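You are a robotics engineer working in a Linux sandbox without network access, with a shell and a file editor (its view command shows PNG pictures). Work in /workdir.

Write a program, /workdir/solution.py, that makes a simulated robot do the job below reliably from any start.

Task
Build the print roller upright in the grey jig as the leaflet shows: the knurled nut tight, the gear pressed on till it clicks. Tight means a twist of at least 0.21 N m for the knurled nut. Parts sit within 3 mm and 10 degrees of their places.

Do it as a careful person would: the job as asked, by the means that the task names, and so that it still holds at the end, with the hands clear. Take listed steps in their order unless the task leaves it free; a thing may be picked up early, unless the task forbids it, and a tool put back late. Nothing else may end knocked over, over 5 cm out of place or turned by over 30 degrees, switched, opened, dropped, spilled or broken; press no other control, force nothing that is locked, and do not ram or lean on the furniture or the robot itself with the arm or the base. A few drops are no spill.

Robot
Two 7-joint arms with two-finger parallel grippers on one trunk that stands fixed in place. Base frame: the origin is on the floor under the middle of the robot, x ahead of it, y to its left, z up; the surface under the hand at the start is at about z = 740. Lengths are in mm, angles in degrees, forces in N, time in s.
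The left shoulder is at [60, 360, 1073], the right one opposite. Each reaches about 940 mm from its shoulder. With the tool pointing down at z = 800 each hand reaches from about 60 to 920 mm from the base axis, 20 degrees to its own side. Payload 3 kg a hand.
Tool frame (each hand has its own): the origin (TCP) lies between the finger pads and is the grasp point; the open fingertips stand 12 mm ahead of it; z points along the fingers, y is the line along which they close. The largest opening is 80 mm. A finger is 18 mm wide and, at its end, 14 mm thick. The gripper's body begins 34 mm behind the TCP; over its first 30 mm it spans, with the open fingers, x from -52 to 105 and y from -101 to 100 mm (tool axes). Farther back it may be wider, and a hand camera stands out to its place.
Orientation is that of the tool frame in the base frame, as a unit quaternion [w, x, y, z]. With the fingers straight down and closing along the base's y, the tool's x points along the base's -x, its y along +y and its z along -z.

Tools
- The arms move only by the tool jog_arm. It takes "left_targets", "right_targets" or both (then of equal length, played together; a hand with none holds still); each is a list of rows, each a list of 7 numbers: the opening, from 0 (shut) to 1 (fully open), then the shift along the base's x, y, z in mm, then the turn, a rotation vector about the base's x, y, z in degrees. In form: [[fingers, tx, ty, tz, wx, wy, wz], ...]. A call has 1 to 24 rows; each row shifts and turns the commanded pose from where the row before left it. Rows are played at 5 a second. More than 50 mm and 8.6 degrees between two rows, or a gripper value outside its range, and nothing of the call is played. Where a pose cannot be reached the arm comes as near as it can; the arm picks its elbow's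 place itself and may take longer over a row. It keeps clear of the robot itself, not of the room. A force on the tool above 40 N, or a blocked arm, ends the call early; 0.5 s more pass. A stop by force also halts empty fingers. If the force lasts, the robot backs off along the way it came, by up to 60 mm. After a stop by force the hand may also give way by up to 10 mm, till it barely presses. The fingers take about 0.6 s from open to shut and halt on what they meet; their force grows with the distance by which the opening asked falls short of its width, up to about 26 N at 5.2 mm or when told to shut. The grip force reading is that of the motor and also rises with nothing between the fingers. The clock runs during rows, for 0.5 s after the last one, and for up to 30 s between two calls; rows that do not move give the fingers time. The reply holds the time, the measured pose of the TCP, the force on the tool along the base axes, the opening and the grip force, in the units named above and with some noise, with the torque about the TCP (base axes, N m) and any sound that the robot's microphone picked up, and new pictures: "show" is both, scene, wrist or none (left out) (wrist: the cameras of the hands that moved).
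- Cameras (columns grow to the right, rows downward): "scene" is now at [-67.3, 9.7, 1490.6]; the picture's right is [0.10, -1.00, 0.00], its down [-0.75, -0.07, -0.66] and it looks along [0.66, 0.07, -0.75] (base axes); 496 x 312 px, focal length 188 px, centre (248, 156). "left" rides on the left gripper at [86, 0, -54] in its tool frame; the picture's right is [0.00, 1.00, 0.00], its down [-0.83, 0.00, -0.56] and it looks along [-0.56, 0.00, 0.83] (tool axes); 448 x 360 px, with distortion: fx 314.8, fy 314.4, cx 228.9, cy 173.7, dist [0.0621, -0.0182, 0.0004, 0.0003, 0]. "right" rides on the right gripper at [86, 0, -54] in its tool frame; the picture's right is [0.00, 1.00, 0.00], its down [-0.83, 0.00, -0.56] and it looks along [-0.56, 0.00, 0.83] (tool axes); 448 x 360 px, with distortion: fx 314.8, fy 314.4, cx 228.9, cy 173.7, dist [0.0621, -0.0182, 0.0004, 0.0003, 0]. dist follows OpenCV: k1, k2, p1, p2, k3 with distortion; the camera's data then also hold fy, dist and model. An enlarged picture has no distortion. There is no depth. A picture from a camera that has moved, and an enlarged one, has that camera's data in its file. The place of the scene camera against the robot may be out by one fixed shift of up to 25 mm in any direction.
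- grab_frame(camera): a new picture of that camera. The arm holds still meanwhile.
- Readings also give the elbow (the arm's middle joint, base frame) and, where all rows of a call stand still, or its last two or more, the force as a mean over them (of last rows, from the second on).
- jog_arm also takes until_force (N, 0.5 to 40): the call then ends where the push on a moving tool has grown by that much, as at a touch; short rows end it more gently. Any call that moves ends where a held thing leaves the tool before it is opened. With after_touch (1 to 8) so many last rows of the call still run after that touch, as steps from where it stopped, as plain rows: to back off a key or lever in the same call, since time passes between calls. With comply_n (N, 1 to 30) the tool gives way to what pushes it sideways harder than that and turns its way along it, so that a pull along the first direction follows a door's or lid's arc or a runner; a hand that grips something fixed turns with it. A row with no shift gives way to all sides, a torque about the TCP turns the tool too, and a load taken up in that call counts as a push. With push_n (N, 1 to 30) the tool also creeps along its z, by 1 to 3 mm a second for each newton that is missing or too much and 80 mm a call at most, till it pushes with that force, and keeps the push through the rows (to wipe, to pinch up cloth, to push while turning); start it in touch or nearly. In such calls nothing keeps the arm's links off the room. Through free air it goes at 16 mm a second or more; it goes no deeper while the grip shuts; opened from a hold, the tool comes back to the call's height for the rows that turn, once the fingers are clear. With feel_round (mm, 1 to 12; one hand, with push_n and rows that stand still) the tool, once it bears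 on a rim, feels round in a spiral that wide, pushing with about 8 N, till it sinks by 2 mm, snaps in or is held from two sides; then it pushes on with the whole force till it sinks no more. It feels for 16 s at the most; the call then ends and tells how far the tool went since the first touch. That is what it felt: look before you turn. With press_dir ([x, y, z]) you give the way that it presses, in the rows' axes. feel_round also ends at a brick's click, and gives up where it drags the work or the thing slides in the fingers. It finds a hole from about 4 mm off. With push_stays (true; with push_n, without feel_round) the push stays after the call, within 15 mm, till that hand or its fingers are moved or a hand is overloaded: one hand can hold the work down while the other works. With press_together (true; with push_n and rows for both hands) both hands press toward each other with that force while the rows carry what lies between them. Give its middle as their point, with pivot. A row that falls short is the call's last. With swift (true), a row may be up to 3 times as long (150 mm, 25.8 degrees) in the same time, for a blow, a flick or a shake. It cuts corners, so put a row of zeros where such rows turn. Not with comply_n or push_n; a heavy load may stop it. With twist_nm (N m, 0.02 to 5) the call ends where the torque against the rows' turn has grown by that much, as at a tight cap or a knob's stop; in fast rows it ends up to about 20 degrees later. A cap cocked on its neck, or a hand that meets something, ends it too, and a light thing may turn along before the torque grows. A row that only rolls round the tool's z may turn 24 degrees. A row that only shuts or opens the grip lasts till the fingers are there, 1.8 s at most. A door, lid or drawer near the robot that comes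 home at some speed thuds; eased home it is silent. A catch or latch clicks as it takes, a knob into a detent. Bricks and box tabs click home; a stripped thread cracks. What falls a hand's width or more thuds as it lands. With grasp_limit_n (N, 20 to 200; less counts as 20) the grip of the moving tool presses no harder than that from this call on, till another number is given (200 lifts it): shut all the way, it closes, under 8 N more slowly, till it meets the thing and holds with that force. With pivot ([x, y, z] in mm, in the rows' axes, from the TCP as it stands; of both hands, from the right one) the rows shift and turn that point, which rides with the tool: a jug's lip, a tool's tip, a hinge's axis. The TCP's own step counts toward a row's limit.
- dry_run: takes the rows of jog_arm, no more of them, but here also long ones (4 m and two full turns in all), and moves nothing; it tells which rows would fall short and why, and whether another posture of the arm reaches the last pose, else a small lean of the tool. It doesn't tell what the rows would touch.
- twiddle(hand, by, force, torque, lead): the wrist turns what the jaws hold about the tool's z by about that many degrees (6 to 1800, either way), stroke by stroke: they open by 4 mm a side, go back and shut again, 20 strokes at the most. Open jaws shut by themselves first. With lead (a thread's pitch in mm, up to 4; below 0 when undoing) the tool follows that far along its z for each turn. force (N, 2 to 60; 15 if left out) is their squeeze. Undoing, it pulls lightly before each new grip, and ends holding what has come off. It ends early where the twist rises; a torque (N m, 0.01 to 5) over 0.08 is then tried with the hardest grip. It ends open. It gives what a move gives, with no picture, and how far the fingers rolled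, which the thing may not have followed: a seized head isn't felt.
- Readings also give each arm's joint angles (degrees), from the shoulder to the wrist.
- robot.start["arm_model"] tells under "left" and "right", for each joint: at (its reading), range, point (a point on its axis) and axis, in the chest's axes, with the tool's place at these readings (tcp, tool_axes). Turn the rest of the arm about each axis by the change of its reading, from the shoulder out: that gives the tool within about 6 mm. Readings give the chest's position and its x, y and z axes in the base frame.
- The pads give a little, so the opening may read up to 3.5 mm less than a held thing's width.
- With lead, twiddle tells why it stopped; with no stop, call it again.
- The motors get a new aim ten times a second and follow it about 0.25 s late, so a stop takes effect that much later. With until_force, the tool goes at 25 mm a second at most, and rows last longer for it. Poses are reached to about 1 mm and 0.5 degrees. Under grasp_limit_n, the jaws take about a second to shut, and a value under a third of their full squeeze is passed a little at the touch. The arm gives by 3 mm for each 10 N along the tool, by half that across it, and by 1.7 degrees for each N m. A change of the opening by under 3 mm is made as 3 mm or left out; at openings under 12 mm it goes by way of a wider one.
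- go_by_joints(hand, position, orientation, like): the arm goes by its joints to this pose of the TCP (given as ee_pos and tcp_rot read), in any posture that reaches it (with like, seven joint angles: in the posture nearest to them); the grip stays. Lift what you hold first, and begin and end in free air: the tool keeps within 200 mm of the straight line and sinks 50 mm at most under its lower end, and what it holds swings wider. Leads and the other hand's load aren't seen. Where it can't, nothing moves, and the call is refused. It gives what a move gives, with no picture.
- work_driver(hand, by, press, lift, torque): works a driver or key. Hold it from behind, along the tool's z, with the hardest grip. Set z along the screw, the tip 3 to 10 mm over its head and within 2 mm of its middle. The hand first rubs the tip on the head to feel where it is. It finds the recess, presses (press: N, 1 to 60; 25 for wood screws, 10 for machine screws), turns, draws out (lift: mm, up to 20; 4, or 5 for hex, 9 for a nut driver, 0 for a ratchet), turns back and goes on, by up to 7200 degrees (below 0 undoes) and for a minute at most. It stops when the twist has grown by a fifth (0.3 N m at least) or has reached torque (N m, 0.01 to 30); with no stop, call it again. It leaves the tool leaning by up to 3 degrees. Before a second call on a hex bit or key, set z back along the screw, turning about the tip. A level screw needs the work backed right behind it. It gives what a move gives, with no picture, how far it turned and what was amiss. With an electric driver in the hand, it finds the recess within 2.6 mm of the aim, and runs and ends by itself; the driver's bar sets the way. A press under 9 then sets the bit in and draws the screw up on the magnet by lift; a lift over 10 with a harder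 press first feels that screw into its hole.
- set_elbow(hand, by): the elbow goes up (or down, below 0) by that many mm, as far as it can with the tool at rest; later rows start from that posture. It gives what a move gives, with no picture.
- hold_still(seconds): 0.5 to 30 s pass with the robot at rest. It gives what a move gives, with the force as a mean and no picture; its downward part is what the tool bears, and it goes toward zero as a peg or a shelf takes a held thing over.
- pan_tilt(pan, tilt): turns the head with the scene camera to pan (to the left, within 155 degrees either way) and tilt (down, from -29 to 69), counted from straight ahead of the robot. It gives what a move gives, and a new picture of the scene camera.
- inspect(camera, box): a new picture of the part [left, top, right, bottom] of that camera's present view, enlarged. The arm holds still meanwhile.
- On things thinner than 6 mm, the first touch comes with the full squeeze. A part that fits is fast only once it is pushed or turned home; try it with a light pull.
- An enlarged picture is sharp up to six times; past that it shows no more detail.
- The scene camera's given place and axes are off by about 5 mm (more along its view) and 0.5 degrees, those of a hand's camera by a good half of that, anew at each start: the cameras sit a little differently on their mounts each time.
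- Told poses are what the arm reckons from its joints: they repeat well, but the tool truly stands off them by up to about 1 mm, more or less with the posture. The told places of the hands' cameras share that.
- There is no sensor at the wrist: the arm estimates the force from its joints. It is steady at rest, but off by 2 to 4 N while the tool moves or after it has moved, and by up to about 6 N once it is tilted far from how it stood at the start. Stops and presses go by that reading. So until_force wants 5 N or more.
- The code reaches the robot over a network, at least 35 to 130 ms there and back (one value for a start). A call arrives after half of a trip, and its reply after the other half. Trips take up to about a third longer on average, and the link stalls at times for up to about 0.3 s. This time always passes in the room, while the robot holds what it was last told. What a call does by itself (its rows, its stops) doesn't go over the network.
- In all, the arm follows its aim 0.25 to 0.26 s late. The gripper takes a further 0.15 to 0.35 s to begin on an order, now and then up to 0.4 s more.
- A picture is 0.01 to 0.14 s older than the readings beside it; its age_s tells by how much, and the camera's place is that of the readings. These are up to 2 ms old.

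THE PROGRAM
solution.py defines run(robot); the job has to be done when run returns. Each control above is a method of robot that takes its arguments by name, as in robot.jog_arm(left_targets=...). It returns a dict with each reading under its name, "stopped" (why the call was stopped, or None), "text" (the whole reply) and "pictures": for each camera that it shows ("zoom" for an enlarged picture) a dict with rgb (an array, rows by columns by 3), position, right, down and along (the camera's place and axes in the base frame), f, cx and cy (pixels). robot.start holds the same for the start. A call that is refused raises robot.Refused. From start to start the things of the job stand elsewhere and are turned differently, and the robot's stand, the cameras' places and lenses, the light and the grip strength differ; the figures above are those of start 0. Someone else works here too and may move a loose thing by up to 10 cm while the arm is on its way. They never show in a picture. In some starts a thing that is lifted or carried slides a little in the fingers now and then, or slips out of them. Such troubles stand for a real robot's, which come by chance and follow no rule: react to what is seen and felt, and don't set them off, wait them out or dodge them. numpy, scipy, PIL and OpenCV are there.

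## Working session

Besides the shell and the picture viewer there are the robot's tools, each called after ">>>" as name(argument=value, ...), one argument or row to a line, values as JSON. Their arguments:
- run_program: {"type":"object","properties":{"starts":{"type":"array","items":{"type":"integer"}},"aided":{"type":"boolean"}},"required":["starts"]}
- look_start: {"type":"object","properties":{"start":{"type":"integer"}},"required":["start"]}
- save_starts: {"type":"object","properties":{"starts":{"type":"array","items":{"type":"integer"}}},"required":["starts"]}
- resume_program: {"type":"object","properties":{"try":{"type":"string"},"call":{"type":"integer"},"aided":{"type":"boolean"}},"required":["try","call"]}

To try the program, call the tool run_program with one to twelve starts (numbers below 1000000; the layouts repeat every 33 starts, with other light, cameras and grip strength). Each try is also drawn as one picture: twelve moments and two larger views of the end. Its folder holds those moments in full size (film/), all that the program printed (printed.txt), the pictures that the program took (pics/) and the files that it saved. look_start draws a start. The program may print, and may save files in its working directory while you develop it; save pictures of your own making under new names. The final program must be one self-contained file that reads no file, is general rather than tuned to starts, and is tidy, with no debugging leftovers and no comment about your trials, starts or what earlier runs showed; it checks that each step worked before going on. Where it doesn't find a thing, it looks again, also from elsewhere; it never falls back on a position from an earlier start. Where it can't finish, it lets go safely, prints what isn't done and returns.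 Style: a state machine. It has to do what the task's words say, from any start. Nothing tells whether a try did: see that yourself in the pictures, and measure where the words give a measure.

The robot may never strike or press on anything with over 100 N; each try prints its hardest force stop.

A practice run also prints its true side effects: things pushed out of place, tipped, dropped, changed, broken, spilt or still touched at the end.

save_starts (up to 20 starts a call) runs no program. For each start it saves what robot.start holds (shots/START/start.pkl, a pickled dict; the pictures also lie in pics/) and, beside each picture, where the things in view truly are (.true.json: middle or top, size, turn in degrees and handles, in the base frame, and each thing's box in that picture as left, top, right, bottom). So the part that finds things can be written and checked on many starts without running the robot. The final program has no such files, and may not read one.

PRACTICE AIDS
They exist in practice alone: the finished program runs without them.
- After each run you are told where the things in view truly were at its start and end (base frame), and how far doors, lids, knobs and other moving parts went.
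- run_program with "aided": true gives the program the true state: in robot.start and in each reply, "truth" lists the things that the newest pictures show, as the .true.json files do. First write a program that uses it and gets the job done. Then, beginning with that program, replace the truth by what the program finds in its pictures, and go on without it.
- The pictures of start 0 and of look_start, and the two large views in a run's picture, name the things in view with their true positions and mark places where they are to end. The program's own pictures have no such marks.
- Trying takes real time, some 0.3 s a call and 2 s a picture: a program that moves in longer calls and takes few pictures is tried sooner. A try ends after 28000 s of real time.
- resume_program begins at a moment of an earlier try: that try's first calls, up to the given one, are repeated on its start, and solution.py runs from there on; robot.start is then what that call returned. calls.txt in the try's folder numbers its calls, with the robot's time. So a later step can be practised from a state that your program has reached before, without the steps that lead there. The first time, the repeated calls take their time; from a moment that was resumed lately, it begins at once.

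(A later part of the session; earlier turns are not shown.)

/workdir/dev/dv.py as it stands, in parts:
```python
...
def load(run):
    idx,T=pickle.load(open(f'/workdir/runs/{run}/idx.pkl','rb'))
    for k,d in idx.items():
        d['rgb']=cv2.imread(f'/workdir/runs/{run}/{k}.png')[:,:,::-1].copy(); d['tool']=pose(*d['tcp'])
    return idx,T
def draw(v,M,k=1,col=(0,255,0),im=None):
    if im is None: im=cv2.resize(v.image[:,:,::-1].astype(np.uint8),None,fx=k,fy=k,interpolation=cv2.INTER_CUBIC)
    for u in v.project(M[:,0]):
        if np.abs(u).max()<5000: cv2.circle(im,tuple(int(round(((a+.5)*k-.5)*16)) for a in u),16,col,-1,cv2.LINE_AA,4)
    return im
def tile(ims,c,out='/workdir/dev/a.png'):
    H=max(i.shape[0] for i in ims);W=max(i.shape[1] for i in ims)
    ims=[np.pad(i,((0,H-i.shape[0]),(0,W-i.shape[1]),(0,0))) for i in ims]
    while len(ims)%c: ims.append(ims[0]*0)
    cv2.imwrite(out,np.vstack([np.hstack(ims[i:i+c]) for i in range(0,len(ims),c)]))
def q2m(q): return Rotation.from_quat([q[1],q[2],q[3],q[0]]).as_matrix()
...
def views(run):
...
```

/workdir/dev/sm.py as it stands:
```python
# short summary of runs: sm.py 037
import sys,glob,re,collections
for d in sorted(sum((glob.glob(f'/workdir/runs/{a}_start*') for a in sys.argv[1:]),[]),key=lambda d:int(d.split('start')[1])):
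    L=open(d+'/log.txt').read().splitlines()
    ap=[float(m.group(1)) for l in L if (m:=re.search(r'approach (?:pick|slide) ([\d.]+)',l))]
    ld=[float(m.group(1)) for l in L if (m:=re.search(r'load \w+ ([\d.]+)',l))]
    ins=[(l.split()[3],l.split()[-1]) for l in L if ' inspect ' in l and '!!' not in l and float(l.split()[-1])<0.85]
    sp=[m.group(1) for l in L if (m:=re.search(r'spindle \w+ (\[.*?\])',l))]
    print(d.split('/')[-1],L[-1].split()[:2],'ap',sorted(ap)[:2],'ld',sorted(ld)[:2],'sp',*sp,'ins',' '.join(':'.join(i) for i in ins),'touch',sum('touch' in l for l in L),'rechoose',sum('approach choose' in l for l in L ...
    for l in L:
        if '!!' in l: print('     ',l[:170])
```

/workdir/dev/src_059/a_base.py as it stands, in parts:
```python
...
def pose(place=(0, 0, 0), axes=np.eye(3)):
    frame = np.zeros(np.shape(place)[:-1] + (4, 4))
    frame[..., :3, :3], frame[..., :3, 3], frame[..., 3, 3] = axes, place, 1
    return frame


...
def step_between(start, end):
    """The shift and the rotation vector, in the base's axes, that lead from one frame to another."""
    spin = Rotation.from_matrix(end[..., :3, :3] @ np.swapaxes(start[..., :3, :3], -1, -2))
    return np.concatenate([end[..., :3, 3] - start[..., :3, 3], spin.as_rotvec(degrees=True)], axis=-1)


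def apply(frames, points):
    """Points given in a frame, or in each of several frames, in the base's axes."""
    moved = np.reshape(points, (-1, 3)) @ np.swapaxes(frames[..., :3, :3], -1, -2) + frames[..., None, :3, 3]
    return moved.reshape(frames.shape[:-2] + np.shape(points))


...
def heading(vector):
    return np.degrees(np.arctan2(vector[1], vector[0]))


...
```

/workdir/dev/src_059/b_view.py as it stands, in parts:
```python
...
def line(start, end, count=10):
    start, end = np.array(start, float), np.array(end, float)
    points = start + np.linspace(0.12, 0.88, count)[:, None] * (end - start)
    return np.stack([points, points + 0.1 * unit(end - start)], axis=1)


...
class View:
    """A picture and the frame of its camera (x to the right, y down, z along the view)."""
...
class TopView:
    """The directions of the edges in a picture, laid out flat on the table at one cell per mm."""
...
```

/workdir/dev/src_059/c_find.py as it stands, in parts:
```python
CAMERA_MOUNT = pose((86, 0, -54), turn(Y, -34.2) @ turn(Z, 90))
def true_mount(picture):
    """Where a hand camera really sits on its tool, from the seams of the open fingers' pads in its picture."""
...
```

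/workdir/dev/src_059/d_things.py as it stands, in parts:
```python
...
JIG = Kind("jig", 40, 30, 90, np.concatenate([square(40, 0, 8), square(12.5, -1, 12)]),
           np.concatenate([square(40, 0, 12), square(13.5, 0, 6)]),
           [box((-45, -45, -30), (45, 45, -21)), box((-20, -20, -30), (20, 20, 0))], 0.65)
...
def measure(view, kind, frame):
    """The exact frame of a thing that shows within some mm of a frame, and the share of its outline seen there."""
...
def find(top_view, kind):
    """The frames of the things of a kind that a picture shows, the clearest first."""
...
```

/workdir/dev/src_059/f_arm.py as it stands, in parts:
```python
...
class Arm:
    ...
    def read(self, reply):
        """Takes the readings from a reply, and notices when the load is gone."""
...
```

>>> run_program(
  starts=[217,199,200,201,202,203,205,206,207,208,209],
)

```text
start 217: the program ran to its end; ended at 15 s after 10 calls; force stops 0; side effects: none; picture: runs/059_start217/film.png
truly, at the start (base frame, mm): square spindle middle [813.0, 420.0, 769.0], turned 0.0 degrees; bearer disc middle [626.0, 340.0, 744.0], turned -98.0 degrees; red print ring middle [437.0, 211.0, 750.0], turned 38.0 degrees; white spacer middle [380.0, 324.0, 744.0], turned -114.0 degrees; blue print ring middle [923.0, 196.0, 750.0], turned 99.0 degrees; white spacer middle [541.0, 318.0, 744.0], turned 119.0 degrees; red print ring middle [761.0, 356.0, 750.0], turned -145.0 degrees; white spacer middle [940.0, 371.0, 744.0], turned -34.0 degrees; blue print ring middle [707.0, 271.0, 750.0], turned -172.0 degrees; bearer disc middle [660.0, 178.0, 744.0], turned 20.0 degrees; knurled nut middle [724.0, 88.0, 746.0], turned -119.0 degrees; black drive gear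 middle [535.0, 528.0, 745.0], turned 172.0 degrees
truly, at the end (base frame, mm): square spindle middle [813.0, 420.0, 769.0], turned 0.0 degrees; bearer disc middle [626.0, 340.0, 744.0], turned -98.0 degrees; red print ring middle [437.0, 211.0, 750.0], turned 38.0 degrees; white spacer middle [380.0, 324.0, 744.0], turned -114.0 degrees; blue print ring middle [923.0, 196.0, 750.0], turned 99.0 degrees; white spacer middle [541.0, 318.0, 744.0], turned 119.0 degrees; red print ring middle [761.0, 356.0, 750.0], turned -145.0 degrees; white spacer middle [940.0, 371.0, 744.0], turned -34.0 degrees; blue print ring middle [707.0, 271.0, 750.0], turned -172.0 degrees; bearer disc middle [660.0, 178.0, 744.0], turned 20.0 degrees; knurled nut middle [724.0, 88.0, 746.0], turned -119.0 degrees; black drive gear middle [535.0, 528.0, 745.0], turned 172.0 degrees
survey: the left hand finds no clear way
survey: the left hand finds no clear way
survey: the left hand finds no clear way
survey: the left hand finds no clear way
survey: the left hand finds no clear way
survey: the left hand finds no clear way
survey: the left hand finds no clear way
survey: the left hand finds no clear way
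survey: the left hand finds no clear way
survey: the left hand finds no clear way
survey: the left hand finds no clear way
survey: the left hand finds no clear way
survey: the left hand finds no clear way
survey: the left hand finds no clear way
survey: the left hand finds no clear way
survey: the left hand finds no clear way
survey: the left hand finds no clear way
survey: the left hand finds no clear way
survey: the left hand finds no clear way
survey: the left hand finds no clear way
survey: the left hand finds no clear way
survey: the left hand finds no clear way
survey: the left hand finds no clear way
survey: the left hand finds no clear way
survey: the left hand finds no clear way
survey: the left hand finds no clear way
survey: the left hand finds no clear way
survey: the left hand finds no clear way
survey: the left hand finds no clear way
survey: the left hand finds no clear way
give_up: the left hand finds no clear way
Not done: spindle, bearer disc, red ring, white spacer, blue ring, white spacer, red ring, white spacer, blue ring, bearer disc, knurled nut, gear

start 199: the program ran to its end; ended at 973 s after 388 calls; force stops 0; side effects: none; picture: runs/059_start199/film.png
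truly, at the start (base frame, mm): square spindle middle [713.0, 320.0, 769.0], turned 0.0 degrees; bearer disc middle [403.0, 371.0, 744.0], turned 60.0 degrees; red print ring middle [439.0, 282.0, 750.0], turned 109.0 degrees; white spacer middle [615.0, 193.0, 744.0], turned -163.0 degrees; blue print ring middle [425.0, 114.0, 750.0], turned -42.0 degrees; white spacer middle [317.0, 152.0, 744.0], turned -136.0 degrees; red print ring middle [875.0, 23.0, 750.0], turned 48.0 degrees; white spacer middle [802.0, 140.0, 744.0], turned -136.0 degrees; blue print ring middle [520.0, 238.0, 750.0], turned 160.0 degrees; bearer disc middle [635.0, -14.0, 744.0], turned 102.0 degrees; knurled nut middle [501.0, 69.0, 746.0], turned 13.0 degrees; black drive gear middle [286.0, 221.0, 745.0], turned -22.0 degrees; leaflet middle [732.0, 467.0, 873.0], turned 4.0 degrees
truly, at the end (base frame, mm): square spindle middle [715.0, 185.0, 840.0], turned 1.0 degrees; bearer disc middle [715.0, 185.0, 895.0], turned 87.0 degrees; red print ring middle [715.0, 185.0, 794.0], turned 89.0 degrees; blue print ring middle [715.0, 185.0, 881.0], turned -3.0 degrees; red print ring middle [715.0, 184.0, 852.0], turned 89.0 degrees; blue print ring middle [715.0, 185.0, 823.0], turned 179.0 degrees; bearer disc middle [715.0, 184.0, 780.0], turned -179.0 degrees; knurled nut middle [715.0, 185.0, 905.0], turned -15.0 degrees; black drive gear middle [715.0, 185.0, 921.0], turned 159.0 degrees
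The print roller is built.

start 200: the program ran to its end; ended at 1776 s after 844 calls; force stops 0; side effects: none; picture: runs/059_start200/film.png
truly, at the start (base frame, mm): square spindle middle [713.0, 270.0, 769.0], turned 0.0 degrees; bearer disc middle [504.0, 57.0, 744.0], turned -8.0 degrees; red print ring middle [441.0, -48.0, 750.0], turned -29.0 degrees; white spacer middle [359.0, -51.0, 744.0], turned 65.0 degrees; blue print ring middle [805.0, 66.0, 750.0], turned 92.0 degrees; white spacer middle [571.0, 63.0, 744.0], turned 106.0 degrees; red print ring middle [822.0, -105.0, 750.0], turned 176.0 degrees; white spacer middle [884.0, 281.0, 744.0], turned -135.0 degrees; blue print ring middle [625.0, -78.0, 750.0], turned 10.0 degrees; bearer disc middle [488.0, 233.0, 744.0], turned 8.0 degrees; knurled nut middle [290.0, 156.0, 746.0], turned 14.0 degrees; black drive gear middle [363.0, 232.0, 745.0], turned -33.0 degrees; leaflet middle [601.0, 421.0, 873.0], turned -1.0 degrees
truly, at the end (base frame, mm): square spindle middle [713.0, 270.0, 769.0], turned 0.0 degrees; bearer disc middle [504.0, 57.0, 744.0], turned -8.0 degrees; red print ring middle [441.0, -48.0, 750.0], turned -29.0 degrees; white spacer middle [359.0, -51.0, 744.0], turned 65.0 degrees; blue print ring middle [805.0, 66.0, 750.0], turned 92.0 degrees; white spacer middle [571.0, 63.0, 744.0], turned 106.0 degrees; red print ring middle [822.0, -105.0, 750.0], turned 176.0 degrees; white spacer middle [884.0, 281.0, 744.0], turned -135.0 degrees; blue print ring middle [625.0, -78.0, 750.0], turned 10.0 degrees; bearer disc middle [488.0, 233.0, 744.0], turned 8.0 degrees; knurled nut middle [290.0, 156.0, 746.0], turned 14.0 degrees; black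 drive gear middle [363.0, 232.0, 745.0], turned -33.0 degrees; feed table middle [937.0, 83.0, 757.0], turned 0.0 degrees; yellow delivery plate middle [937.0, 175.0, 758.0], turned 0.0 degrees; leaflet middle [601.0, 421.0, 873.0], turned -1.0 degrees
locate_socket: the jig isn't where it was seen
locate_socket: the jig isn't where it was seen
locate_socket: the jig isn't where it was seen
locate_socket: the jig isn't where it was seen
locate_socket: the jig isn't where it was seen
locate_socket: the jig isn't where it was seen
locate_socket: the jig isn't where it was seen
locate_socket: the jig isn't where it was seen
locate_socket: the jig isn't where it was seen
locate_socket: the jig isn't where it was seen
locate_socket: the jig isn't where it was seen
locate_socket: the jig isn't where it was seen
locate_socket: the jig isn't where it was seen
locate_socket: the jig isn't where it was seen
locate_socket: the jig isn't where it was seen
locate_socket: the jig isn't where it was seen
locate_socket: the jig isn't where it was seen
locate_socket: the jig isn't where it was seen
locate_socket: the jig isn't where it was seen
locate_socket: the jig isn't where it was seen
survey: the jig and the leaflet aren't both in sight
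locate_socket: the jig isn't where it was seen
locate_socket: the jig isn't where it was seen
locate_socket: the jig isn't where it was seen
locate_socket: the jig isn't where it was seen
locate_socket: the jig isn't where it was seen
locate_socket: the jig isn't where it was seen
survey: the jig and the leaflet aren't both in sight
locate_socket: the jig isn't where it was seen
locate_socket: the jig isn't where it was seen
give_up: the left hand finds no clear way
Not done: spindle, bearer disc, red ring, white spacer, blue ring, white spacer, red ring, white spacer, blue ring, bearer disc, knurled nut, gear

start 201: the program ran to its end; ended at 909 s after 392 calls; force stops 0; side effects: none; picture: runs/059_start201/film.png
truly, at the start (base frame, mm): square spindle middle [713.0, 270.0, 769.0], turned 0.0 degrees; bearer disc middle [439.0, 68.0, 744.0], turned -96.0 degrees; red print ring middle [437.0, -15.0, 750.0], turned 177.0 degrees; white spacer middle [632.0, 206.0, 744.0], turned 13.0 degrees; blue print ring middle [349.0, -120.0, 750.0], turned 152.0 degrees; white spacer middle [507.0, 116.0, 744.0], turned 169.0 degrees; red print ring middle [797.0, 62.0, 750.0], turned 168.0 degrees; white spacer middle [554.0, 273.0, 744.0], turned -121.0 degrees; blue print ring middle [812.0, 204.0, 750.0], turned -20.0 degrees; bearer disc middle [635.0, 121.0, 744.0], turned 117.0 degrees; knurled nut middle [554.0, 32.0, 746.0], turned 133.0 degrees; black drive gear middle [402.0, 184.0, 745.0], turned -81.0 degrees; leaflet middle [769.0, 421.0, 873.0], turned -1.0 degrees
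truly, at the end (base frame, mm): square spindle middle [715.0, 135.0, 840.0], turned 0.0 degrees; bearer disc middle [715.0, 135.0, 895.0], turned -93.0 degrees; red print ring middle [715.0, 135.0, 794.0], turned 180.0 degrees; blue print ring middle [715.0, 135.0, 881.0], turned 87.0 degrees; red print ring middle [715.0, 135.0, 852.0], turned -92.0 degrees; blue print ring middle [715.0, 135.0, 823.0], turned -1.0 degrees; bearer disc middle [715.0, 135.0, 780.0], turned -180.0 degrees; knurled nut middle [715.0, 135.0, 905.0], turned 102.0 degrees; black drive gear middle [715.0, 135.0, 921.0], turned 70.0 degrees
The print roller is built.

start 202: the program ran to its end; ended at 839 s after 357 calls; force stops 0; side effects: none; picture: runs/059_start202/film.png
truly, at the start (base frame, mm): square spindle middle [713.0, 320.0, 769.0], turned 0.0 degrees; bearer disc middle [489.0, 127.0, 744.0], turned 69.0 degrees; red print ring middle [384.0, 183.0, 750.0], turned -166.0 degrees; white spacer middle [314.0, 168.0, 744.0], turned 158.0 degrees; blue print ring middle [607.0, 243.0, 750.0], turned -23.0 degrees; white spacer middle [355.0, 256.0, 744.0], turned -36.0 degrees; red print ring middle [733.0, 55.0, 750.0], turned -104.0 degrees; white spacer middle [833.0, 230.0, 744.0], turned 29.0 degrees; blue print ring middle [649.0, -2.0, 750.0], turned -39.0 degrees; bearer disc middle [503.0, 23.0, 744.0], turned -111.0 degrees; knurled nut middle [610.0, 125.0, 746.0], turned 102.0 degrees; black drive gear middle [484.0, 243.0, 745.0], turned 110.0 degrees; leaflet middle [664.0, 457.0, 873.0], turned 1.0 degrees
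truly, at the end (base frame, mm): square spindle middle [715.0, 185.0, 840.0], turned 1.0 degrees; bearer disc middle [715.0, 185.0, 895.0], turned 88.0 degrees; red print ring middle [715.0, 185.0, 852.0], turned 180.0 degrees; blue print ring middle [715.0, 185.0, 881.0], turned 89.0 degrees; red print ring middle [715.0, 185.0, 794.0], turned -89.0 degrees; blue print ring middle [715.0, 185.0, 823.0], turned 0.0 degrees; bearer disc middle [715.0, 185.0, 780.0], turned -89.0 degrees; knurled nut middle [715.0, 185.0, 905.0], turned 74.0 degrees; black drive gear middle [715.0, 185.0, 921.0], turned 124.0 degrees; leaflet middle [664.0, 457.0, 873.0], turned 1.0 degrees
The print roller is built.

start 203: the program ran to its end; ended at 1047 s after 413 calls; force stops 0; side effects: none; picture: runs/059_start203/film.png
truly, at the start (base frame, mm): square spindle middle [763.0, 270.0, 769.0], turned 0.0 degrees; bearer disc middle [726.0, 48.0, 744.0], turned -86.0 degrees; red print ring middle [766.0, -38.0, 750.0], turned 11.0 degrees; white spacer middle [495.0, 206.0, 744.0], turned 24.0 degrees; blue print ring middle [642.0, 103.0, 750.0], turned -15.0 degrees; white spacer middle [632.0, 269.0, 744.0], turned 94.0 degrees; red print ring middle [885.0, 171.0, 750.0], turned -100.0 degrees; white spacer middle [811.0, 36.0, 744.0], turned -85.0 degrees; blue print ring middle [882.0, 50.0, 750.0], turned 65.0 degrees; bearer disc middle [677.0, -51.0, 744.0], turned -174.0 degrees; knurled nut middle [402.0, 210.0, 746.0], turned -70.0 degrees; black drive gear middle [477.0, -93.0, 745.0], turned -43.0 degrees; leaflet middle [759.0, 409.0, 873.0], turned -2.0 degrees
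truly, at the end (base frame, mm): square spindle middle [765.0, 135.0, 840.0], turned 1.0 degrees; bearer disc middle [765.0, 135.0, 895.0], turned 177.0 degrees; red print ring middle [765.0, 135.0, 852.0], turned -91.0 degrees; blue print ring middle [765.0, 135.0, 881.0], turned 177.0 degrees; red print ring middle [765.0, 135.0, 794.0], turned -90.0 degrees; blue print ring middle [765.0, 135.0, 823.0], turned 89.0 degrees; bearer disc middle [765.0, 135.0, 780.0], turned -180.0 degrees; knurled nut middle [765.0, 135.0, 905.0], turned 64.0 degrees; black drive gear middle [765.0, 135.0, 921.0], turned 106.0 degrees
The print roller is built.

start 205: the program ran to its end; ended at 1021 s after 429 calls; force stops 0; side effects: none; picture: runs/059_start205/film.png
truly, at the start (base frame, mm): square spindle middle [713.0, 270.0, 769.0], turned 0.0 degrees; bearer disc middle [745.0, 207.0, 744.0], turned -148.0 degrees; red print ring middle [365.0, 26.0, 750.0], turned -124.0 degrees; white spacer middle [450.0, 58.0, 744.0], turned -98.0 degrees; blue print ring middle [506.0, 215.0, 750.0], turned -171.0 degrees; white spacer middle [626.0, -74.0, 744.0], turned -108.0 degrees; red print ring middle [831.0, 197.0, 750.0], turned -84.0 degrees; white spacer middle [784.0, 2.0, 744.0], turned -18.0 degrees; blue print ring middle [594.0, 148.0, 750.0], turned -128.0 degrees; bearer disc middle [610.0, 65.0, 744.0], turned 87.0 degrees; knurled nut middle [593.0, 222.0, 746.0], turned -26.0 degrees; black drive gear middle [389.0, 319.0, 745.0], turned -52.0 degrees; leaflet middle [697.0, 419.0, 873.0], turned -2.0 degrees
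truly, at the end (base frame, mm): square spindle middle [715.0, 135.0, 840.0], turned 0.0 degrees; bearer disc middle [715.0, 135.0, 780.0], turned -180.0 degrees; red print ring middle [715.0, 135.0, 852.0], turned -92.0 degrees; blue print ring middle [715.0, 135.0, 823.0], turned 179.0 degrees; red print ring middle [716.0, 135.0, 794.0], turned -90.0 degrees; blue print ring middle [715.0, 135.0, 881.0], turned -93.0 degrees; bearer disc middle [715.0, 135.0, 895.0], turned 177.0 degrees; knurled nut middle [715.0, 135.0, 905.0], turned -82.0 degrees; black drive gear middle [715.0, 135.0, 921.0], turned 125.0 degrees; leaflet middle [697.0, 419.0, 873.0], turned -2.0 degrees
set_aside: the bearer disc slipped out of the fingers
pick: the bearer disc slipped out of the fingers
pick: the knurled nut slipped out of the fingers
The print roller is built.

start 206: the program ran to its end; ended at 936 s after 383 calls; force stops 0; side effects: none; picture: runs/059_start206/film.png
truly, at the start (base frame, mm): square spindle middle [763.0, 270.0, 769.0], turned 0.0 degrees; bearer disc middle [735.0, -65.0, 744.0], turned -75.0 degrees; red print ring middle [375.0, -106.0, 750.0], turned 57.0 degrees; white spacer middle [615.0, 249.0, 744.0], turned -179.0 degrees; blue print ring middle [354.0, 105.0, 750.0], turned -49.0 degrees; white spacer middle [510.0, 308.0, 744.0], turned -100.0 degrees; red print ring middle [625.0, 80.0, 750.0], turned -107.0 degrees; white spacer middle [885.0, 71.0, 744.0], turned -172.0 degrees; blue print ring middle [595.0, -47.0, 750.0], turned 104.0 degrees; bearer disc middle [462.0, -80.0, 744.0], turned -16.0 degrees; knurled nut middle [669.0, 270.0, 746.0], turned -68.0 degrees; black drive gear middle [499.0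, 137.0, 745.0], turned -64.0 degrees; leaflet middle [817.0, 425.0, 873.0], turned 2.0 degrees
truly, at the end (base frame, mm): square spindle middle [765.0, 135.0, 840.0], turned 1.0 degrees; bearer disc middle [765.0, 135.0, 780.0], turned -89.0 degrees; red print ring middle [765.0, 135.0, 794.0], turned 91.0 degrees; blue print ring middle [765.0, 135.0, 823.0], turned 1.0 degrees; red print ring middle [765.0, 135.0, 852.0], turned 90.0 degrees; blue print ring middle [765.0, 135.0, 881.0], turned 89.0 degrees; bearer disc middle [765.0, 135.0, 895.0], turned -1.0 degrees; knurled nut middle [765.0, 135.0, 905.0], turned 109.0 degrees; black drive gear middle [765.0, 135.0, 921.0], turned 124.0 degrees
read_print: it found no way there; nothing moved
The print roller is built.

start 207: the program ran to its end; ended at 937 s after 391 calls; force stops 0; side effects: none; picture: runs/059_start207/film.png
truly, at the start (base frame, mm): square spindle middle [713.0, 320.0, 769.0], turned 0.0 degrees; bearer disc middle [528.0, -8.0, 744.0], turned 132.0 degrees; red print ring middle [289.0, 154.0, 750.0], turned 114.0 degrees; white spacer middle [538.0, 246.0, 744.0], turned 54.0 degrees; blue print ring middle [628.0, 33.0, 750.0], turned -66.0 degrees; white spacer middle [817.0, 290.0, 744.0], turned 73.0 degrees; red print ring middle [565.0, 168.0, 750.0], turned 136.0 degrees; white spacer middle [818.0, 153.0, 744.0], turned -19.0 degrees; blue print ring middle [721.0, 71.0, 750.0], turned 91.0 degrees; bearer disc middle [418.0, 159.0, 744.0], turned -96.0 degrees; knurled nut middle [467.0, 403.0, 746.0], turned -60.0 degrees; black drive gear middle [434.0, 273.0, 745.0], turned 139.0 degrees; leaflet middle [776.0, 463.0, 873.0],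 turned 1.0 degrees
truly, at the end (base frame, mm): square spindle middle [715.0, 184.0, 840.0], turned 0.0 degrees; bearer disc middle [715.0, 184.0, 895.0], turned 86.0 degrees; red print ring middle [715.0, 184.0, 794.0], turned 90.0 degrees; blue print ring middle [715.0, 184.0, 823.0], turned -91.0 degrees; red print ring middle [715.0, 184.0, 852.0], turned 177.0 degrees; blue print ring middle [715.0, 184.0, 881.0], turned 87.0 degrees; bearer disc middle [715.0, 184.0, 780.0], turned -90.0 degrees; knurled nut middle [715.0, 184.0, 905.0], turned -153.0 degrees; black drive gear middle [715.0, 184.0, 921.0], turned 124.0 degrees
The print roller is built.

start 208: the program ran to its end; ended at 877 s after 375 calls; force stops 0; side effects: none; picture: runs/059_start208/film.png
truly, at the start (base frame, mm): square spindle middle [713.0, 320.0, 769.0], turned 0.0 degrees; bearer disc middle [451.0, 214.0, 744.0], turned 45.0 degrees; red print ring middle [376.0, -52.0, 750.0], turned 141.0 degrees; white spacer middle [623.0, 154.0, 744.0], turned 91.0 degrees; blue print ring middle [307.0, 173.0, 750.0], turned 107.0 degrees; white spacer middle [799.0, 119.0, 744.0], turned 179.0 degrees; red print ring middle [789.0, 1.0, 750.0], turned 7.0 degrees; white spacer middle [623.0, 234.0, 744.0], turned 161.0 degrees; blue print ring middle [604.0, 42.0, 750.0], turned 75.0 degrees; bearer disc middle [545.0, 289.0, 744.0], turned 78.0 degrees; knurled nut middle [527.0, 196.0, 746.0], turned -49.0 degrees; black drive gear middle [398.0, 311.0, 745.0], turned -133.0 degrees; leaflet middle [750.0, 473.0, 873.0], turned -1.0 degrees
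truly, at the end (base frame, mm): square spindle middle [715.0, 185.0, 840.0], turned 1.0 degrees; bearer disc middle [715.0, 185.0, 780.0], turned 91.0 degrees; red print ring middle [715.0, 185.0, 794.0], turned 91.0 degrees; blue print ring middle [715.0, 185.0, 881.0], turned 89.0 degrees; red print ring middle [715.0, 185.0, 852.0], turned 90.0 degrees; blue print ring middle [715.0, 185.0, 823.0], turned 91.0 degrees; bearer disc middle [715.0, 185.0, 895.0], turned 89.0 degrees; knurled nut middle [715.0, 185.0, 905.0], turned -72.0 degrees; black drive gear middle [715.0, 185.0, 921.0], turned 16.0 degrees
The print roller is built.

start 209: the program ran to its end; ended at 945 s after 399 calls; force stops 0; side effects: none; picture: runs/059_start209/film.png
truly, at the start (base frame, mm): square spindle middle [763.0, 370.0, 769.0], turned 0.0 degrees; bearer disc middle [407.0, 160.0, 744.0], turned -39.0 degrees; red print ring middle [482.0, 437.0, 750.0], turned -128.0 degrees; white spacer middle [484.0, -52.0, 744.0], turned -29.0 degrees; blue print ring middle [651.0, 219.0, 750.0], turned 1.0 degrees; white spacer middle [717.0, 65.0, 744.0], turned -178.0 degrees; red print ring middle [792.0, 94.0, 750.0], turned -28.0 degrees; white spacer middle [886.0, 272.0, 744.0], turned 74.0 degrees; blue print ring middle [617.0, 57.0, 750.0], turned 5.0 degrees; bearer disc middle [660.0, 296.0, 744.0], turned 0.0 degrees; knurled nut middle [471.0, 320.0, 746.0], turned 101.0 degrees; black drive gear middle [342.0, 394.0, 745.0], turned -99.0 degrees; leaflet middle [830.0, 527.0, 873.0], turned 1.0 degrees
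truly, at the end (base frame, mm): square spindle middle [765.0, 235.0, 840.0], turned 1.0 degrees; bearer disc middle [765.0, 235.0, 780.0], turned 1.0 degrees; red print ring middle [765.0, 235.0, 852.0], turned -92.0 degrees; blue print ring middle [765.0, 235.0, 881.0], turned -3.0 degrees; red print ring middle [765.0, 235.0, 794.0], turned 1.0 degrees; blue print ring middle [765.0, 235.0, 823.0], turned 0.0 degrees; bearer disc middle [765.0, 235.0, 895.0], turned 177.0 degrees; knurled nut middle [765.0, 235.0, 905.0], turned -150.0 degrees; black drive gear middle [765.0, 235.0, 921.0], turned -1.0 degrees
The print roller is built.
```

```bash
cd /workdir; python dev/sm.py 059 | grep -v refused
```

```text
059_start199 ['388', '972s'] ap [0.85, 0.88] ld [0.81, 0.84] sp [0.96, 0.81] ins 1:0.83 touch 1 rechoose 0 tw 7 6 heard ['snap']
059_start200 ['844', '1776s'] ap [] ld [] sp ins  touch 0 rechoose 0 tw 0 0 heard []
      29 84s !! locate_socket the jig isn't where it was seen
      54 155s !! locate_socket the jig isn't where it was seen
      79 216s !! locate_socket the jig isn't where it was seen
      104 270s !! locate_socket the jig isn't where it was seen
      129 327s !! locate_socket the jig isn't where it was seen
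      154 375s !! locate_socket the jig isn't where it was seen
      179 433s !! locate_socket the jig isn't where it was seen
      204 488s !! locate_socket the jig isn't where it was seen
      229 542s !! locate_socket the jig isn't where it was seen
      254 588s !! locate_socket the jig isn't where it was seen
      279 631s !! locate_socket the jig isn't where it was seen
      304 674s !! locate_socket the jig isn't where it was seen
      329 724s !! locate_socket the jig isn't where it was seen
      354 774s !! locate_socket the jig isn't where it was seen
      379 830s !! locate_socket the jig isn't where it was seen
      407 877s !! locate_socket the jig isn't where it was seen
      432 928s !! locate_socket the jig isn't where it was seen
      482 1033s !! locate_socket the jig isn't where it was seen
      507 1087s !! locate_socket the jig isn't where it was seen
      532 1143s !! locate_socket the jig isn't where it was seen
      576 1219s !! survey the jig and the leaflet aren't both in sight
      600 1273s !! locate_socket the jig isn't where it was seen
      625 1318s !! locate_socket the jig isn't where it was seen
      675 1426s !! locate_socket the jig isn't where it was seen
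      700 1478s !! locate_socket the jig isn't where it was seen
      725 1535s !! locate_socket the jig isn't where it was seen
      750 1593s !! locate_socket the jig isn't where it was seen
      794 1670s !! survey the jig and the leaflet aren't both in sight
      819 1729s !! locate_socket the jig isn't where it was seen
      844 1776s !! locate_socket the jig isn't where it was seen
      844 1776s !! route the left hand finds no clear way
      844 1776s !! travel the left hand finds no clear way
059_start201 ['392', '909s'] ap [0.74, 0.93] ld [0.78, 0.83] sp [0.93, 0.8] ins 1:0.83 touch 1 rechoose 0 tw 7 6 heard ['snap']
059_start202 ['357', '839s'] ap [0.89, 0.91] ld [0.84, 0.87] sp [0.75, 0.75] ins  touch 1 rechoose 0 tw 7 6 heard ['snap']
059_start203 ['410', '1047s'] ap [0.91, 0.92] ld [0.79, 0.84] sp [0.94, 0.72] ins 1:0.79 touch 1 rechoose 0 tw 7 6 heard ['snap']
059_start205 ['429', '1021s'] ap [0.54, 0.56] ld [0.79, 0.81] sp [0.99, 0.77] ins 1:0.79 touch 1 rechoose 1 tw 7 6 heard ['snap']
      42 104s !! travel the bearer disc slipped out of the fingers
059_start206 ['377', '936s'] ap [0.85, 0.85] ld [0.77, 0.82] sp [0.81, 0.77] ins 1:0.81 touch 1 rechoose 0 tw 7 6 heard ['snap']
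059_start207 ['391', '937s'] ap [0.88, 0.9] ld [0.78, 0.82] sp [0.95, 0.86] ins 1:0.81 touch 2 rechoose 0 tw 7 5 heard ['snap']
059_start208 ['375', '876s'] ap [0.91, 0.94] ld [0.84, 0.86] sp [0.93, 0.73] ins  touch 1 rechoose 0 tw 7 6 heard ['snap']
059_start209 ['398', '945s'] ap [0.89, 0.93] ld [0.4, 0.49] sp [0.99, 0.79] ins 1:0.83 touch 3 rechoose 0 tw 7 6 heard ['snap']
059_start217 ['10', '15s'] ap [] ld [] sp ins  touch 0 rechoose 0 tw 0 0 heard []
      3 5s !! route the left hand finds no clear way
      3 5s !! travel the left hand finds no clear way
      3 5s !! survey the left hand finds no clear way
      4 6s !! route the left hand finds no clear way
      4 6s !! travel the left hand finds no clear way
      4 6s !! survey the left hand finds no clear way
      5 8s !! route the left hand finds no clear way
      5 8s !! travel the left hand finds no clear way
      5 8s !! survey the left hand finds no clear way
      6 9s !! route the left hand finds no clear way
      6 9s !! travel the left hand finds no clear way
      6 9s !! survey the left hand finds no clear way
      7 10s !! route the left hand finds no clear way
      7 10s !! travel the left hand finds no clear way
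      7 10s !! survey the left hand finds no clear way
      8 12s !! route the left hand finds no clear way
      8 12s !! travel the left hand finds no clear way
      8 12s !! survey the left hand finds no clear way
      9 14s !! route the left hand finds no clear way
      9 14s !! travel the left hand finds no clear way
      9 14s !! survey the left hand finds no clear way
      10 15s !! route the left hand finds no clear way
      10 15s !! travel the left hand finds no clear way
      10 15s !! survey the left hand finds no clear way
      10 15s !! route the left hand finds no clear way
      10 15s !! travel the left hand finds no clear way
      10 15s !! survey the left hand finds no clear way
      10 15s !! route the left hand finds no clear way
      10 15s !! travel the left hand finds no clear way
      10 15s !! survey the left hand finds no clear way
      10 15s !! route the left hand finds no clear way
      10 15s !! travel the left hand finds no clear way
      10 15s !! survey the left hand finds no clear way
      10 15s !! route the left hand finds no clear way
      10 15s !! travel the left hand finds no clear way
      10 15s !! survey the left hand finds no clear way
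      10 15s !! route the left hand finds no clear way
      10 15s !! travel the left hand finds no clear way
      10 15s !! survey the left hand finds no clear way
      10 15s !! route the left hand finds no clear way
      10 15s !! travel the left hand finds no clear way
      10 15s !! survey the left hand finds no clear way
      10 15s !! route the left hand finds no clear way
      10 15s !! travel the left hand finds no clear way
      10 15s !! survey the left hand finds no clear way
      10 15s !! route the left hand finds no clear way
      10 15s !! travel the left hand finds no clear way
      10 15s !! survey the left hand finds no clear way
      10 15s !! route the left hand finds no clear way
      10 15s !! travel the left hand finds no clear way
      10 15s !! survey the left hand finds no clear way
      10 15s !! route the left hand finds no clear way
      10 15s !! travel the left hand finds no clear way
      10 15s !! survey the left hand finds no clear way
      10 15s !! route the left hand finds no clear way
      10 15s !! travel the left hand finds no clear way
      10 15s !! survey the left hand finds no clear way
      10 15s !! route the left hand finds no clear way
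      10 15s !! travel the left hand finds no clear way
      10 15s !! survey the left hand finds no clear way
      10 15s !! route the left hand finds no clear way
      10 15s !! travel the left hand finds no clear way
      10 15s !! survey the left hand finds no clear way
      10 15s !! route the left hand finds no clear way
      10 15s !! travel the left hand finds no clear way
      10 15s !! survey the left hand finds no clear way
      10 15s !! route the left hand finds no clear way
      10 15s !! travel the left hand finds no clear way
      10 15s !! survey the left hand finds no clear way
      10 15s !! route the left hand finds no clear way
      10 15s !! travel the left hand finds no clear way
      10 15s !! survey the left hand finds no clear way
      10 15s !! route the left hand finds no clear way
      10 15s !! travel the left hand finds no clear way
      10 15s !! survey the left hand finds no clear way
      10 15s !! route the left hand finds no clear way
      10 15s !! travel the left hand finds no clear way
      10 15s !! survey the left hand finds no clear way
      10 15s !! route the left hand finds no clear way
      10 15s !! travel the left hand finds no clear way
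      10 15s !! survey the left hand finds no clear way
      10 15s !! route the left hand finds no clear way
      10 15s !! travel the left hand finds no clear way
      10 15s !! survey the left hand finds no clear way
      10 15s !! route the left hand finds no clear way
      10 15s !! travel the left hand finds no clear way
      10 15s !! survey the left hand finds no clear way
      10 15s !! route the left hand finds no clear way
      10 15s !! travel the left hand finds no clear way
      10 15s !! survey the left hand finds no clear way
      10 15s !! route the left hand finds no clear way
      10 15s !! travel the left hand finds no clear way
```

```bash
cd /workdir; grep -v '!!' runs/059_start217/log.txt | head -5 | cut -c1-200; head -5 runs/059_start217/calls.txt; grep -E "survey \[" runs/059_start200/log.txt | head -4 | cut -c1-500;  sed -n 1,14p runs/059_start200/log.txt | grep travel | cut -c1-130;  cat > dev/t1.py <<'E'
exec(open('/workdir/dev/dv.py').read())
V=[v for v in views('059_start200') if v.n<=30]
ims=[]
for v in V:
    F=find(TopView(v),JIG); m=true_mount(v.pic); print(v.n,[(f[:3,3],round(heading(f[:,0])),measure(v,JIG,f)[1].round(2)) for f in F],None if m is None else m[:3,3])
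    ims.append(draw(v,apply(F[0],JIG.outline) if F else np.zeros((1,2,3))))
tile(ims[2:],3)
E
python dev/t1.py
```

```text
3 5s     travel right 2 [ 399.5 -430.4 1099.9] [ -9 -37  -1 149  -1  68 -10] [0 0 0 0 0 0 0] 0.1
1 1.5 s jog_arm
2 2.2 s jog_arm
3 4.7 s go_by_joints
4 6.2 s jog_arm
5 7.6 s jog_arm
26 50s survey [708.3 141.8 770. ] az0.1 up[ 0.   0.  57.3] [596.3 323.8 740. ] az-0.6 up[ 0.   0.  57.3] [('whi', [353, -52]), ('knu', [281, 165]), ('bea', [496, 60]), ('red', [429, -51]), ('blu', [623, -83]), ('red', [821, -113]), ('blu', [804, 51]), ('whi', [888, 279]), ('whi', [568, 47]), ('bea', [489, 228]), ('gea', [356, 226])] 35.9
51 119s survey [721.  121.6 770. ] az-0.5 up[ 0.   0.  57.3] [597.  323.6 740. ] az-0.6 up[ 0.   0.  57.3] [('knu', [284, 165]), ('bea', [499, 62]), ('red', [431, -48]), ('blu', [625, -80]), ('whi', [569, 68]), ('whi', [345, -50]), ('red', [822, -112]), ('blu', [803, 52]), ('whi', [888, 279]), ('whi', [568, 47]), ('bea', [503, 41]), ('bea', [487, 226]), ('gea', [355, 225])] 32.1
76 185s survey [722.6 123.2 770. ] az-0.4 up[ 0.   0.  57.3] [597.5 325.7 740. ] az-0.6 up[ 0.   0.  57.3] [('whi', [568, 47]), ('bea', [503, 41]), ('knu', [284, 166]), ('bea', [499, 62]), ('red', [432, -49]), ('blu', [626, -81]), ('whi', [569, 67]), ('whi', [345, -51]), ('red', [823, -111]), ('blu', [803, 51]), ('spi', [709, 268]), ('whi', [900, 278]), ('bea', [488, 228]), ('gea', [355, 227])] 28.1
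101 253s survey [720.9 121.  770. ] az-0.0 up[ 0.   0.  57.3] [597.8 323.4 740. ] az-0.6 up[ 0.   0.  57.3] [('spi', [709, 268]), ('knu', [284, 165]), ('bea', [498, 62]), ('red', [431, -48]), ('blu', [625, -80]), ('whi', [569, 68]), ('whi', [344, -50]), ('red', [822, -112]), ('blu', [804, 51]), ('whi', [889, 279]), ('whi', [568, 47]), ('bea', [504, 41]), ('bea', [487, 226]), ('gea', [355, 225])] 14.2
3 5s     travel right 2 [ 399.6 -430.2 1100. ] [ -9 -37  -1 149  -1  68 -10] [0 0 0 0 0 0 0] 0.1
4 6s     travel left 2 [ 439.7  320.1 1069.8] [  0  -6   4 124   2  95   3] [-4  0  4  0  0  0  0] 0.1
7 10s     travel left 2 [ 439.    -0.3 1069.9] [ 12  13  26 101  14  93  36] [0 0 0 0 0 0 0] 0.1
10 13s     travel left 2 [ 648.2   27.9 1070.1] [13 32  9 74 26 87 63] [0 0 0 0 0 0 0] 0.1
14 23s     travel left 3 [ 811.6   27.  1070.1] [  -9   46   46   75  -26   38 -191] [0 0 0 0 0 0 0] 0.3
18 29s     travel left 3 [ 800.8  298.6 1069.7] [   1   21    3  102   -9   22 -168] [-2  0  2  0 -1  0  1] 0.1
21 38s     travel left 2 [ 591.8  348.3 1070.2] [ -8 -10   6 137  45  37  99] [0 0 0 0 0 0 0] 0.2
24 48s     travel left 2 [ 470.   323.8 1069.4] [  9 -31   2 156 -40  43 -95] [0 0 0 0 0 0 0] 0.2
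27 83s     travel left 2 [708.2 141.5 879.5] [ 27  48   0  74 -35  80 -48] [0 0 0 0 0 0 0] 0.1
31 90s     travel left 2 [ 399.5  280.7 1069.6] [ 13 -27  13 146 -24  76 -55] [0 0 0 0 0 0 0] 0.1
34 94s     travel left 2 [ 399.5  -40.3 1070.4] [ 35  14  23  99 -22  97 -26] [0 0 0 0 0 0 0] 0.1
37 98s     travel left 2 [ 620.2  -39.8 1069.5] [ 42  48   1  46 -26 108 -49] [0 0 1 0 0 0 0] 0.1
6 [] [ 95.56   2.93 -57.53]
9 [] [ 86.23  -2.29 -47.09]
12 [(array([719.79, 142.49, 770.  ]), 0, np.float64(1.0)), (array([719.79, 142.49, 770.  ]), 0, np.float64(1.0)), (array([719.79, 142.5 , 770.  ]), 0, np.float64(1.0))] [ 86.18  -2.29 -44.57]
16 [(array([708.32, 141.82, 770.  ]), 0, np.float64(0.9)), (array([708.31, 141.82, 770.  ]), 0, np.float64(0.88))] None
20 [] None
23 [] [ 93.81   2.96 -57.54]
26 [] None
29 [] None
```

View /workdir/dev/a.png

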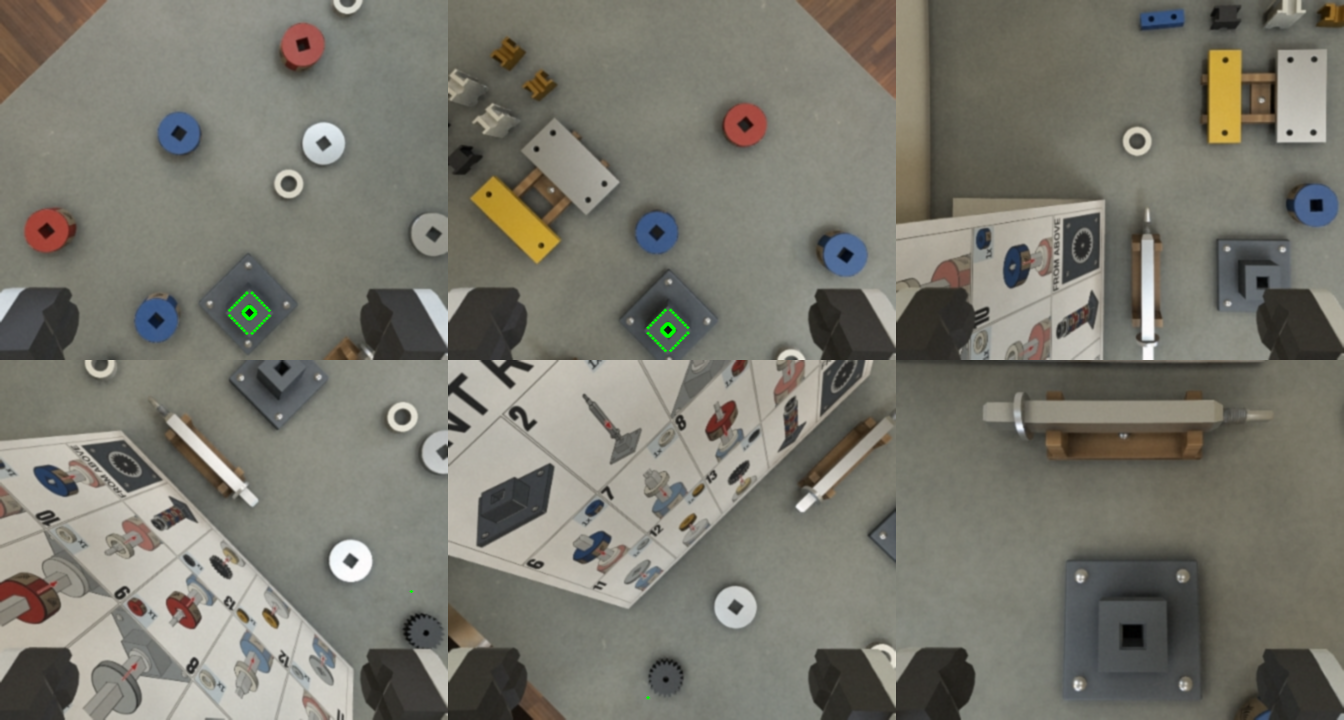

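>>> save_starts(
  starts=[217,200],
)

```text
shots/217: start.pkl, pics/000_scene.true.json, pics/000_right.true.json, pics/000_left.true.json
shots/200: start.pkl, pics/000_scene.true.json, pics/000_right.true.json, pics/000_left.true.json
```

```bash
cd /workdir; cat > dev/t1.py <<'E'
exec(open('/workdir/dev/dv.py').read())
seam = np.concatenate([line((8.8, 49.4, -5.6), (8.8, 49.4, 10)), line((-8.8, 48.1, -5.6), (8.8, 48.1, -5.6))])
seams = np.concatenate([seam, seam[:, ::-1] * [1, -1, 1]])
ims=[]
for s in (200,217,2):
    st=pickle.load(open(f'/workdir/shots/{s}/start.pkl','rb')); p=st['pictures']['left']
    tool=pose(st['left_ee_pos'],q2m(st['left_tcp_rot'])); told=inv(tool)@pose(p['position'],np.transpose([p['right'],p['down'],p['along']]))
    m=true_mount(p); print(s,{k:p[k] for k in ('f','fy','cx','cy','dist')},st['left_width'],told[:3,3],step_between(CAMERA_MOUNT,told)[3:],None if m is None else m[:3,3])
    v=View(p,CAMERA_MOUNT if m is None else m); im=draw(v,seams,4); im=draw(View(p,CAMERA_MOUNT),seams,4,(0,0,255),im)
    im=np.uint8(255*(im/255.)**.6)
    ims.append(np.hstack([im[1020:,:500],im[1020:,-500:]])[::1])
tile(ims,1)
st=pickle.load(open(f'/workdir/shots/217/start.pkl','rb')); print(st['left_ee_pos'],st['left_joint angles'],st['left_elbow'],st['chest position'])
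E
python dev/t1.py
```

```text
200 {'f': 314.8, 'fy': 314.4, 'cx': 228.9, 'cy': 173.7, 'dist': array([ 0.06, -0.02,  0.  ,  0.  ,  0.  ])} 80.1 [ 87.8   0.  -53.2] [ 0.02  0.04 -0.1 ] [ 93.98   2.95 -57.57]
217 {'f': 314.8, 'fy': 314.4, 'cx': 228.9, 'cy': 173.7, 'dist': array([ 0.06, -0.02,  0.  ,  0.  ,  0.  ])} 80.0 [ 87.2   1.5 -52.8] [ 0.04 -0.03 -0.02] [ 82.04  -2.26 -54.  ]
2 {'f': 314.8, 'fy': 314.4, 'cx': 228.9, 'cy': 173.7, 'dist': array([ 0.06, -0.02,  0.  ,  0.  ,  0.  ])} 80.0 [ 85.    -1.13 -52.77] [ 0.12 -0.05 -0.05] [ 90.74   2.45 -57.89]
[405.1, 536.6, 992.5] [-29.4, -21.6, 2.3, 154.0, 1.1, 47.7, -27.9] [26.9, 338.1, 1397.0] [-0.0, -0.1, 1073.0]
```

View /workdir/dev/a.png

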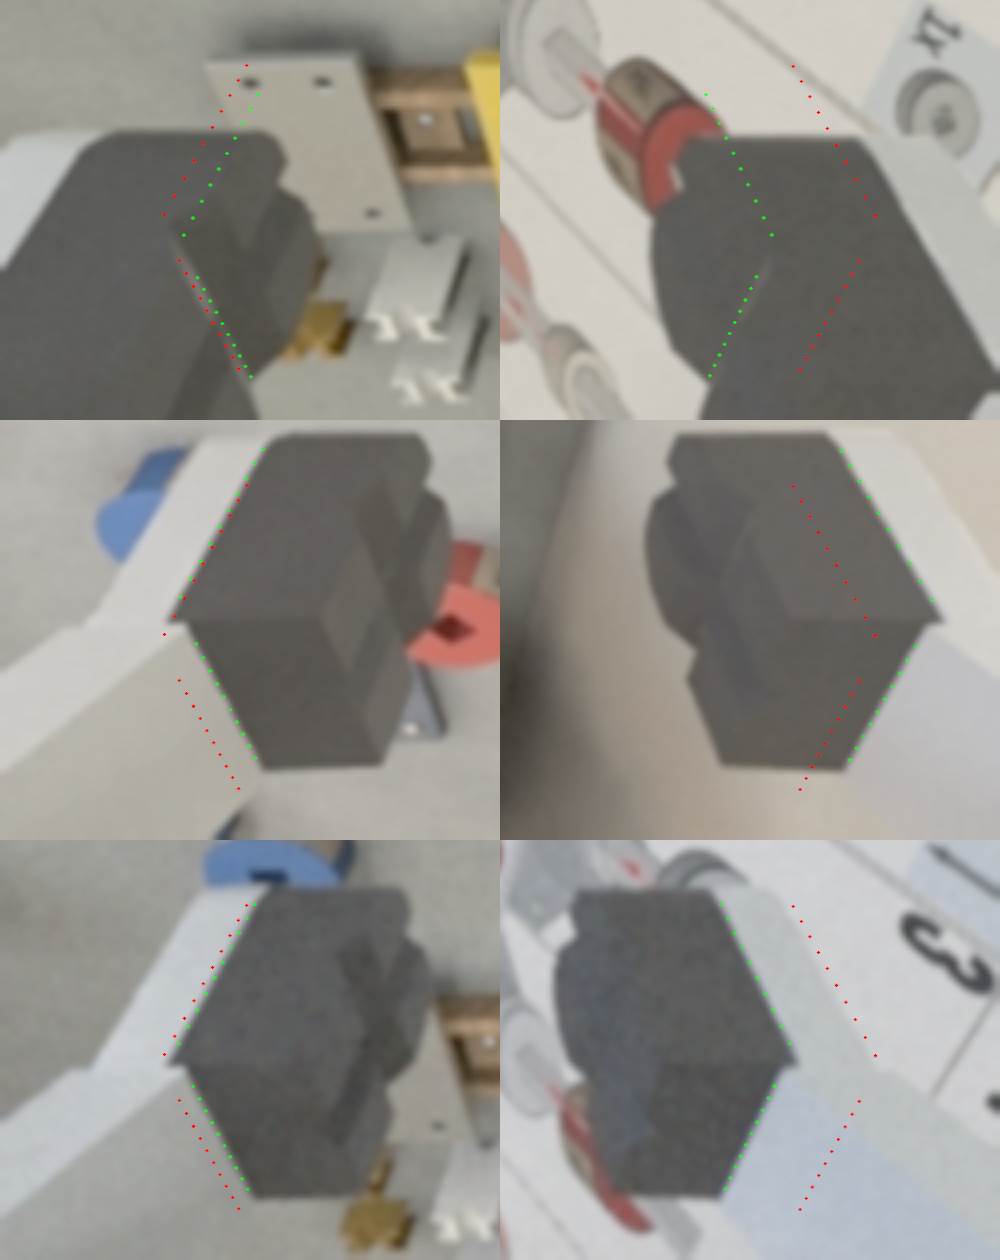

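>>> save_starts(
  starts=[300,301,302,303,304,305,306,307,308,309,310,311,312,313,314,315,316,317,318,319],
)

```text
shots/300: start.pkl, pics/000_scene.true.json, pics/000_right.true.json, pics/000_left.true.json
shots/301: start.pkl, pics/000_scene.true.json, pics/000_right.true.json, pics/000_left.true.json
shots/302: start.pkl, pics/000_scene.true.json, pics/000_right.true.json, pics/000_left.true.json
shots/303: start.pkl, pics/000_scene.true.json, pics/000_right.true.json, pics/000_left.true.json
shots/304: start.pkl, pics/000_scene.true.json, pics/000_right.true.json, pics/000_left.true.json
shots/305: start.pkl, pics/000_scene.true.json, pics/000_right.true.json, pics/000_left.true.json
shots/306: start.pkl, pics/000_scene.true.json, pics/000_right.true.json, pics/000_left.true.json
shots/307: start.pkl, pics/000_scene.true.json, pics/000_right.true.json, pics/000_left.true.json
shots/308: start.pkl, pics/000_scene.true.json, pics/000_right.true.json, pics/000_left.true.json
shots/309: start.pkl, pics/000_scene.true.json, pics/000_right.true.json, pics/000_left.true.json
shots/310: start.pkl, pics/000_scene.true.json, pics/000_right.true.json, pics/000_left.true.json
shots/311: start.pkl, pics/000_scene.true.json, pics/000_right.true.json, pics/000_left.true.json
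shots/312: start.pkl, pics/000_scene.true.json, pics/000_right.true.json, pics/000_left.true.json
shots/313: start.pkl, pics/000_scene.true.json, pics/000_right.true.json, pics/000_left.true.json
shots/314: start.pkl, pics/000_scene.true.json, pics/000_right.true.json, pics/000_left.true.json
shots/315: start.pkl, pics/000_scene.true.json, pics/000_right.true.json, pics/000_left.true.json
shots/316: start.pkl, pics/000_scene.true.json, pics/000_right.true.json, pics/000_left.true.json
shots/317: start.pkl, pics/000_scene.true.json, pics/000_right.true.json, pics/000_left.true.json
shots/318: start.pkl, pics/000_scene.true.json, pics/000_right.true.json, pics/000_left.true.json
shots/319: start.pkl, pics/000_scene.true.json, pics/000_right.true.json, pics/000_left.true.json
```

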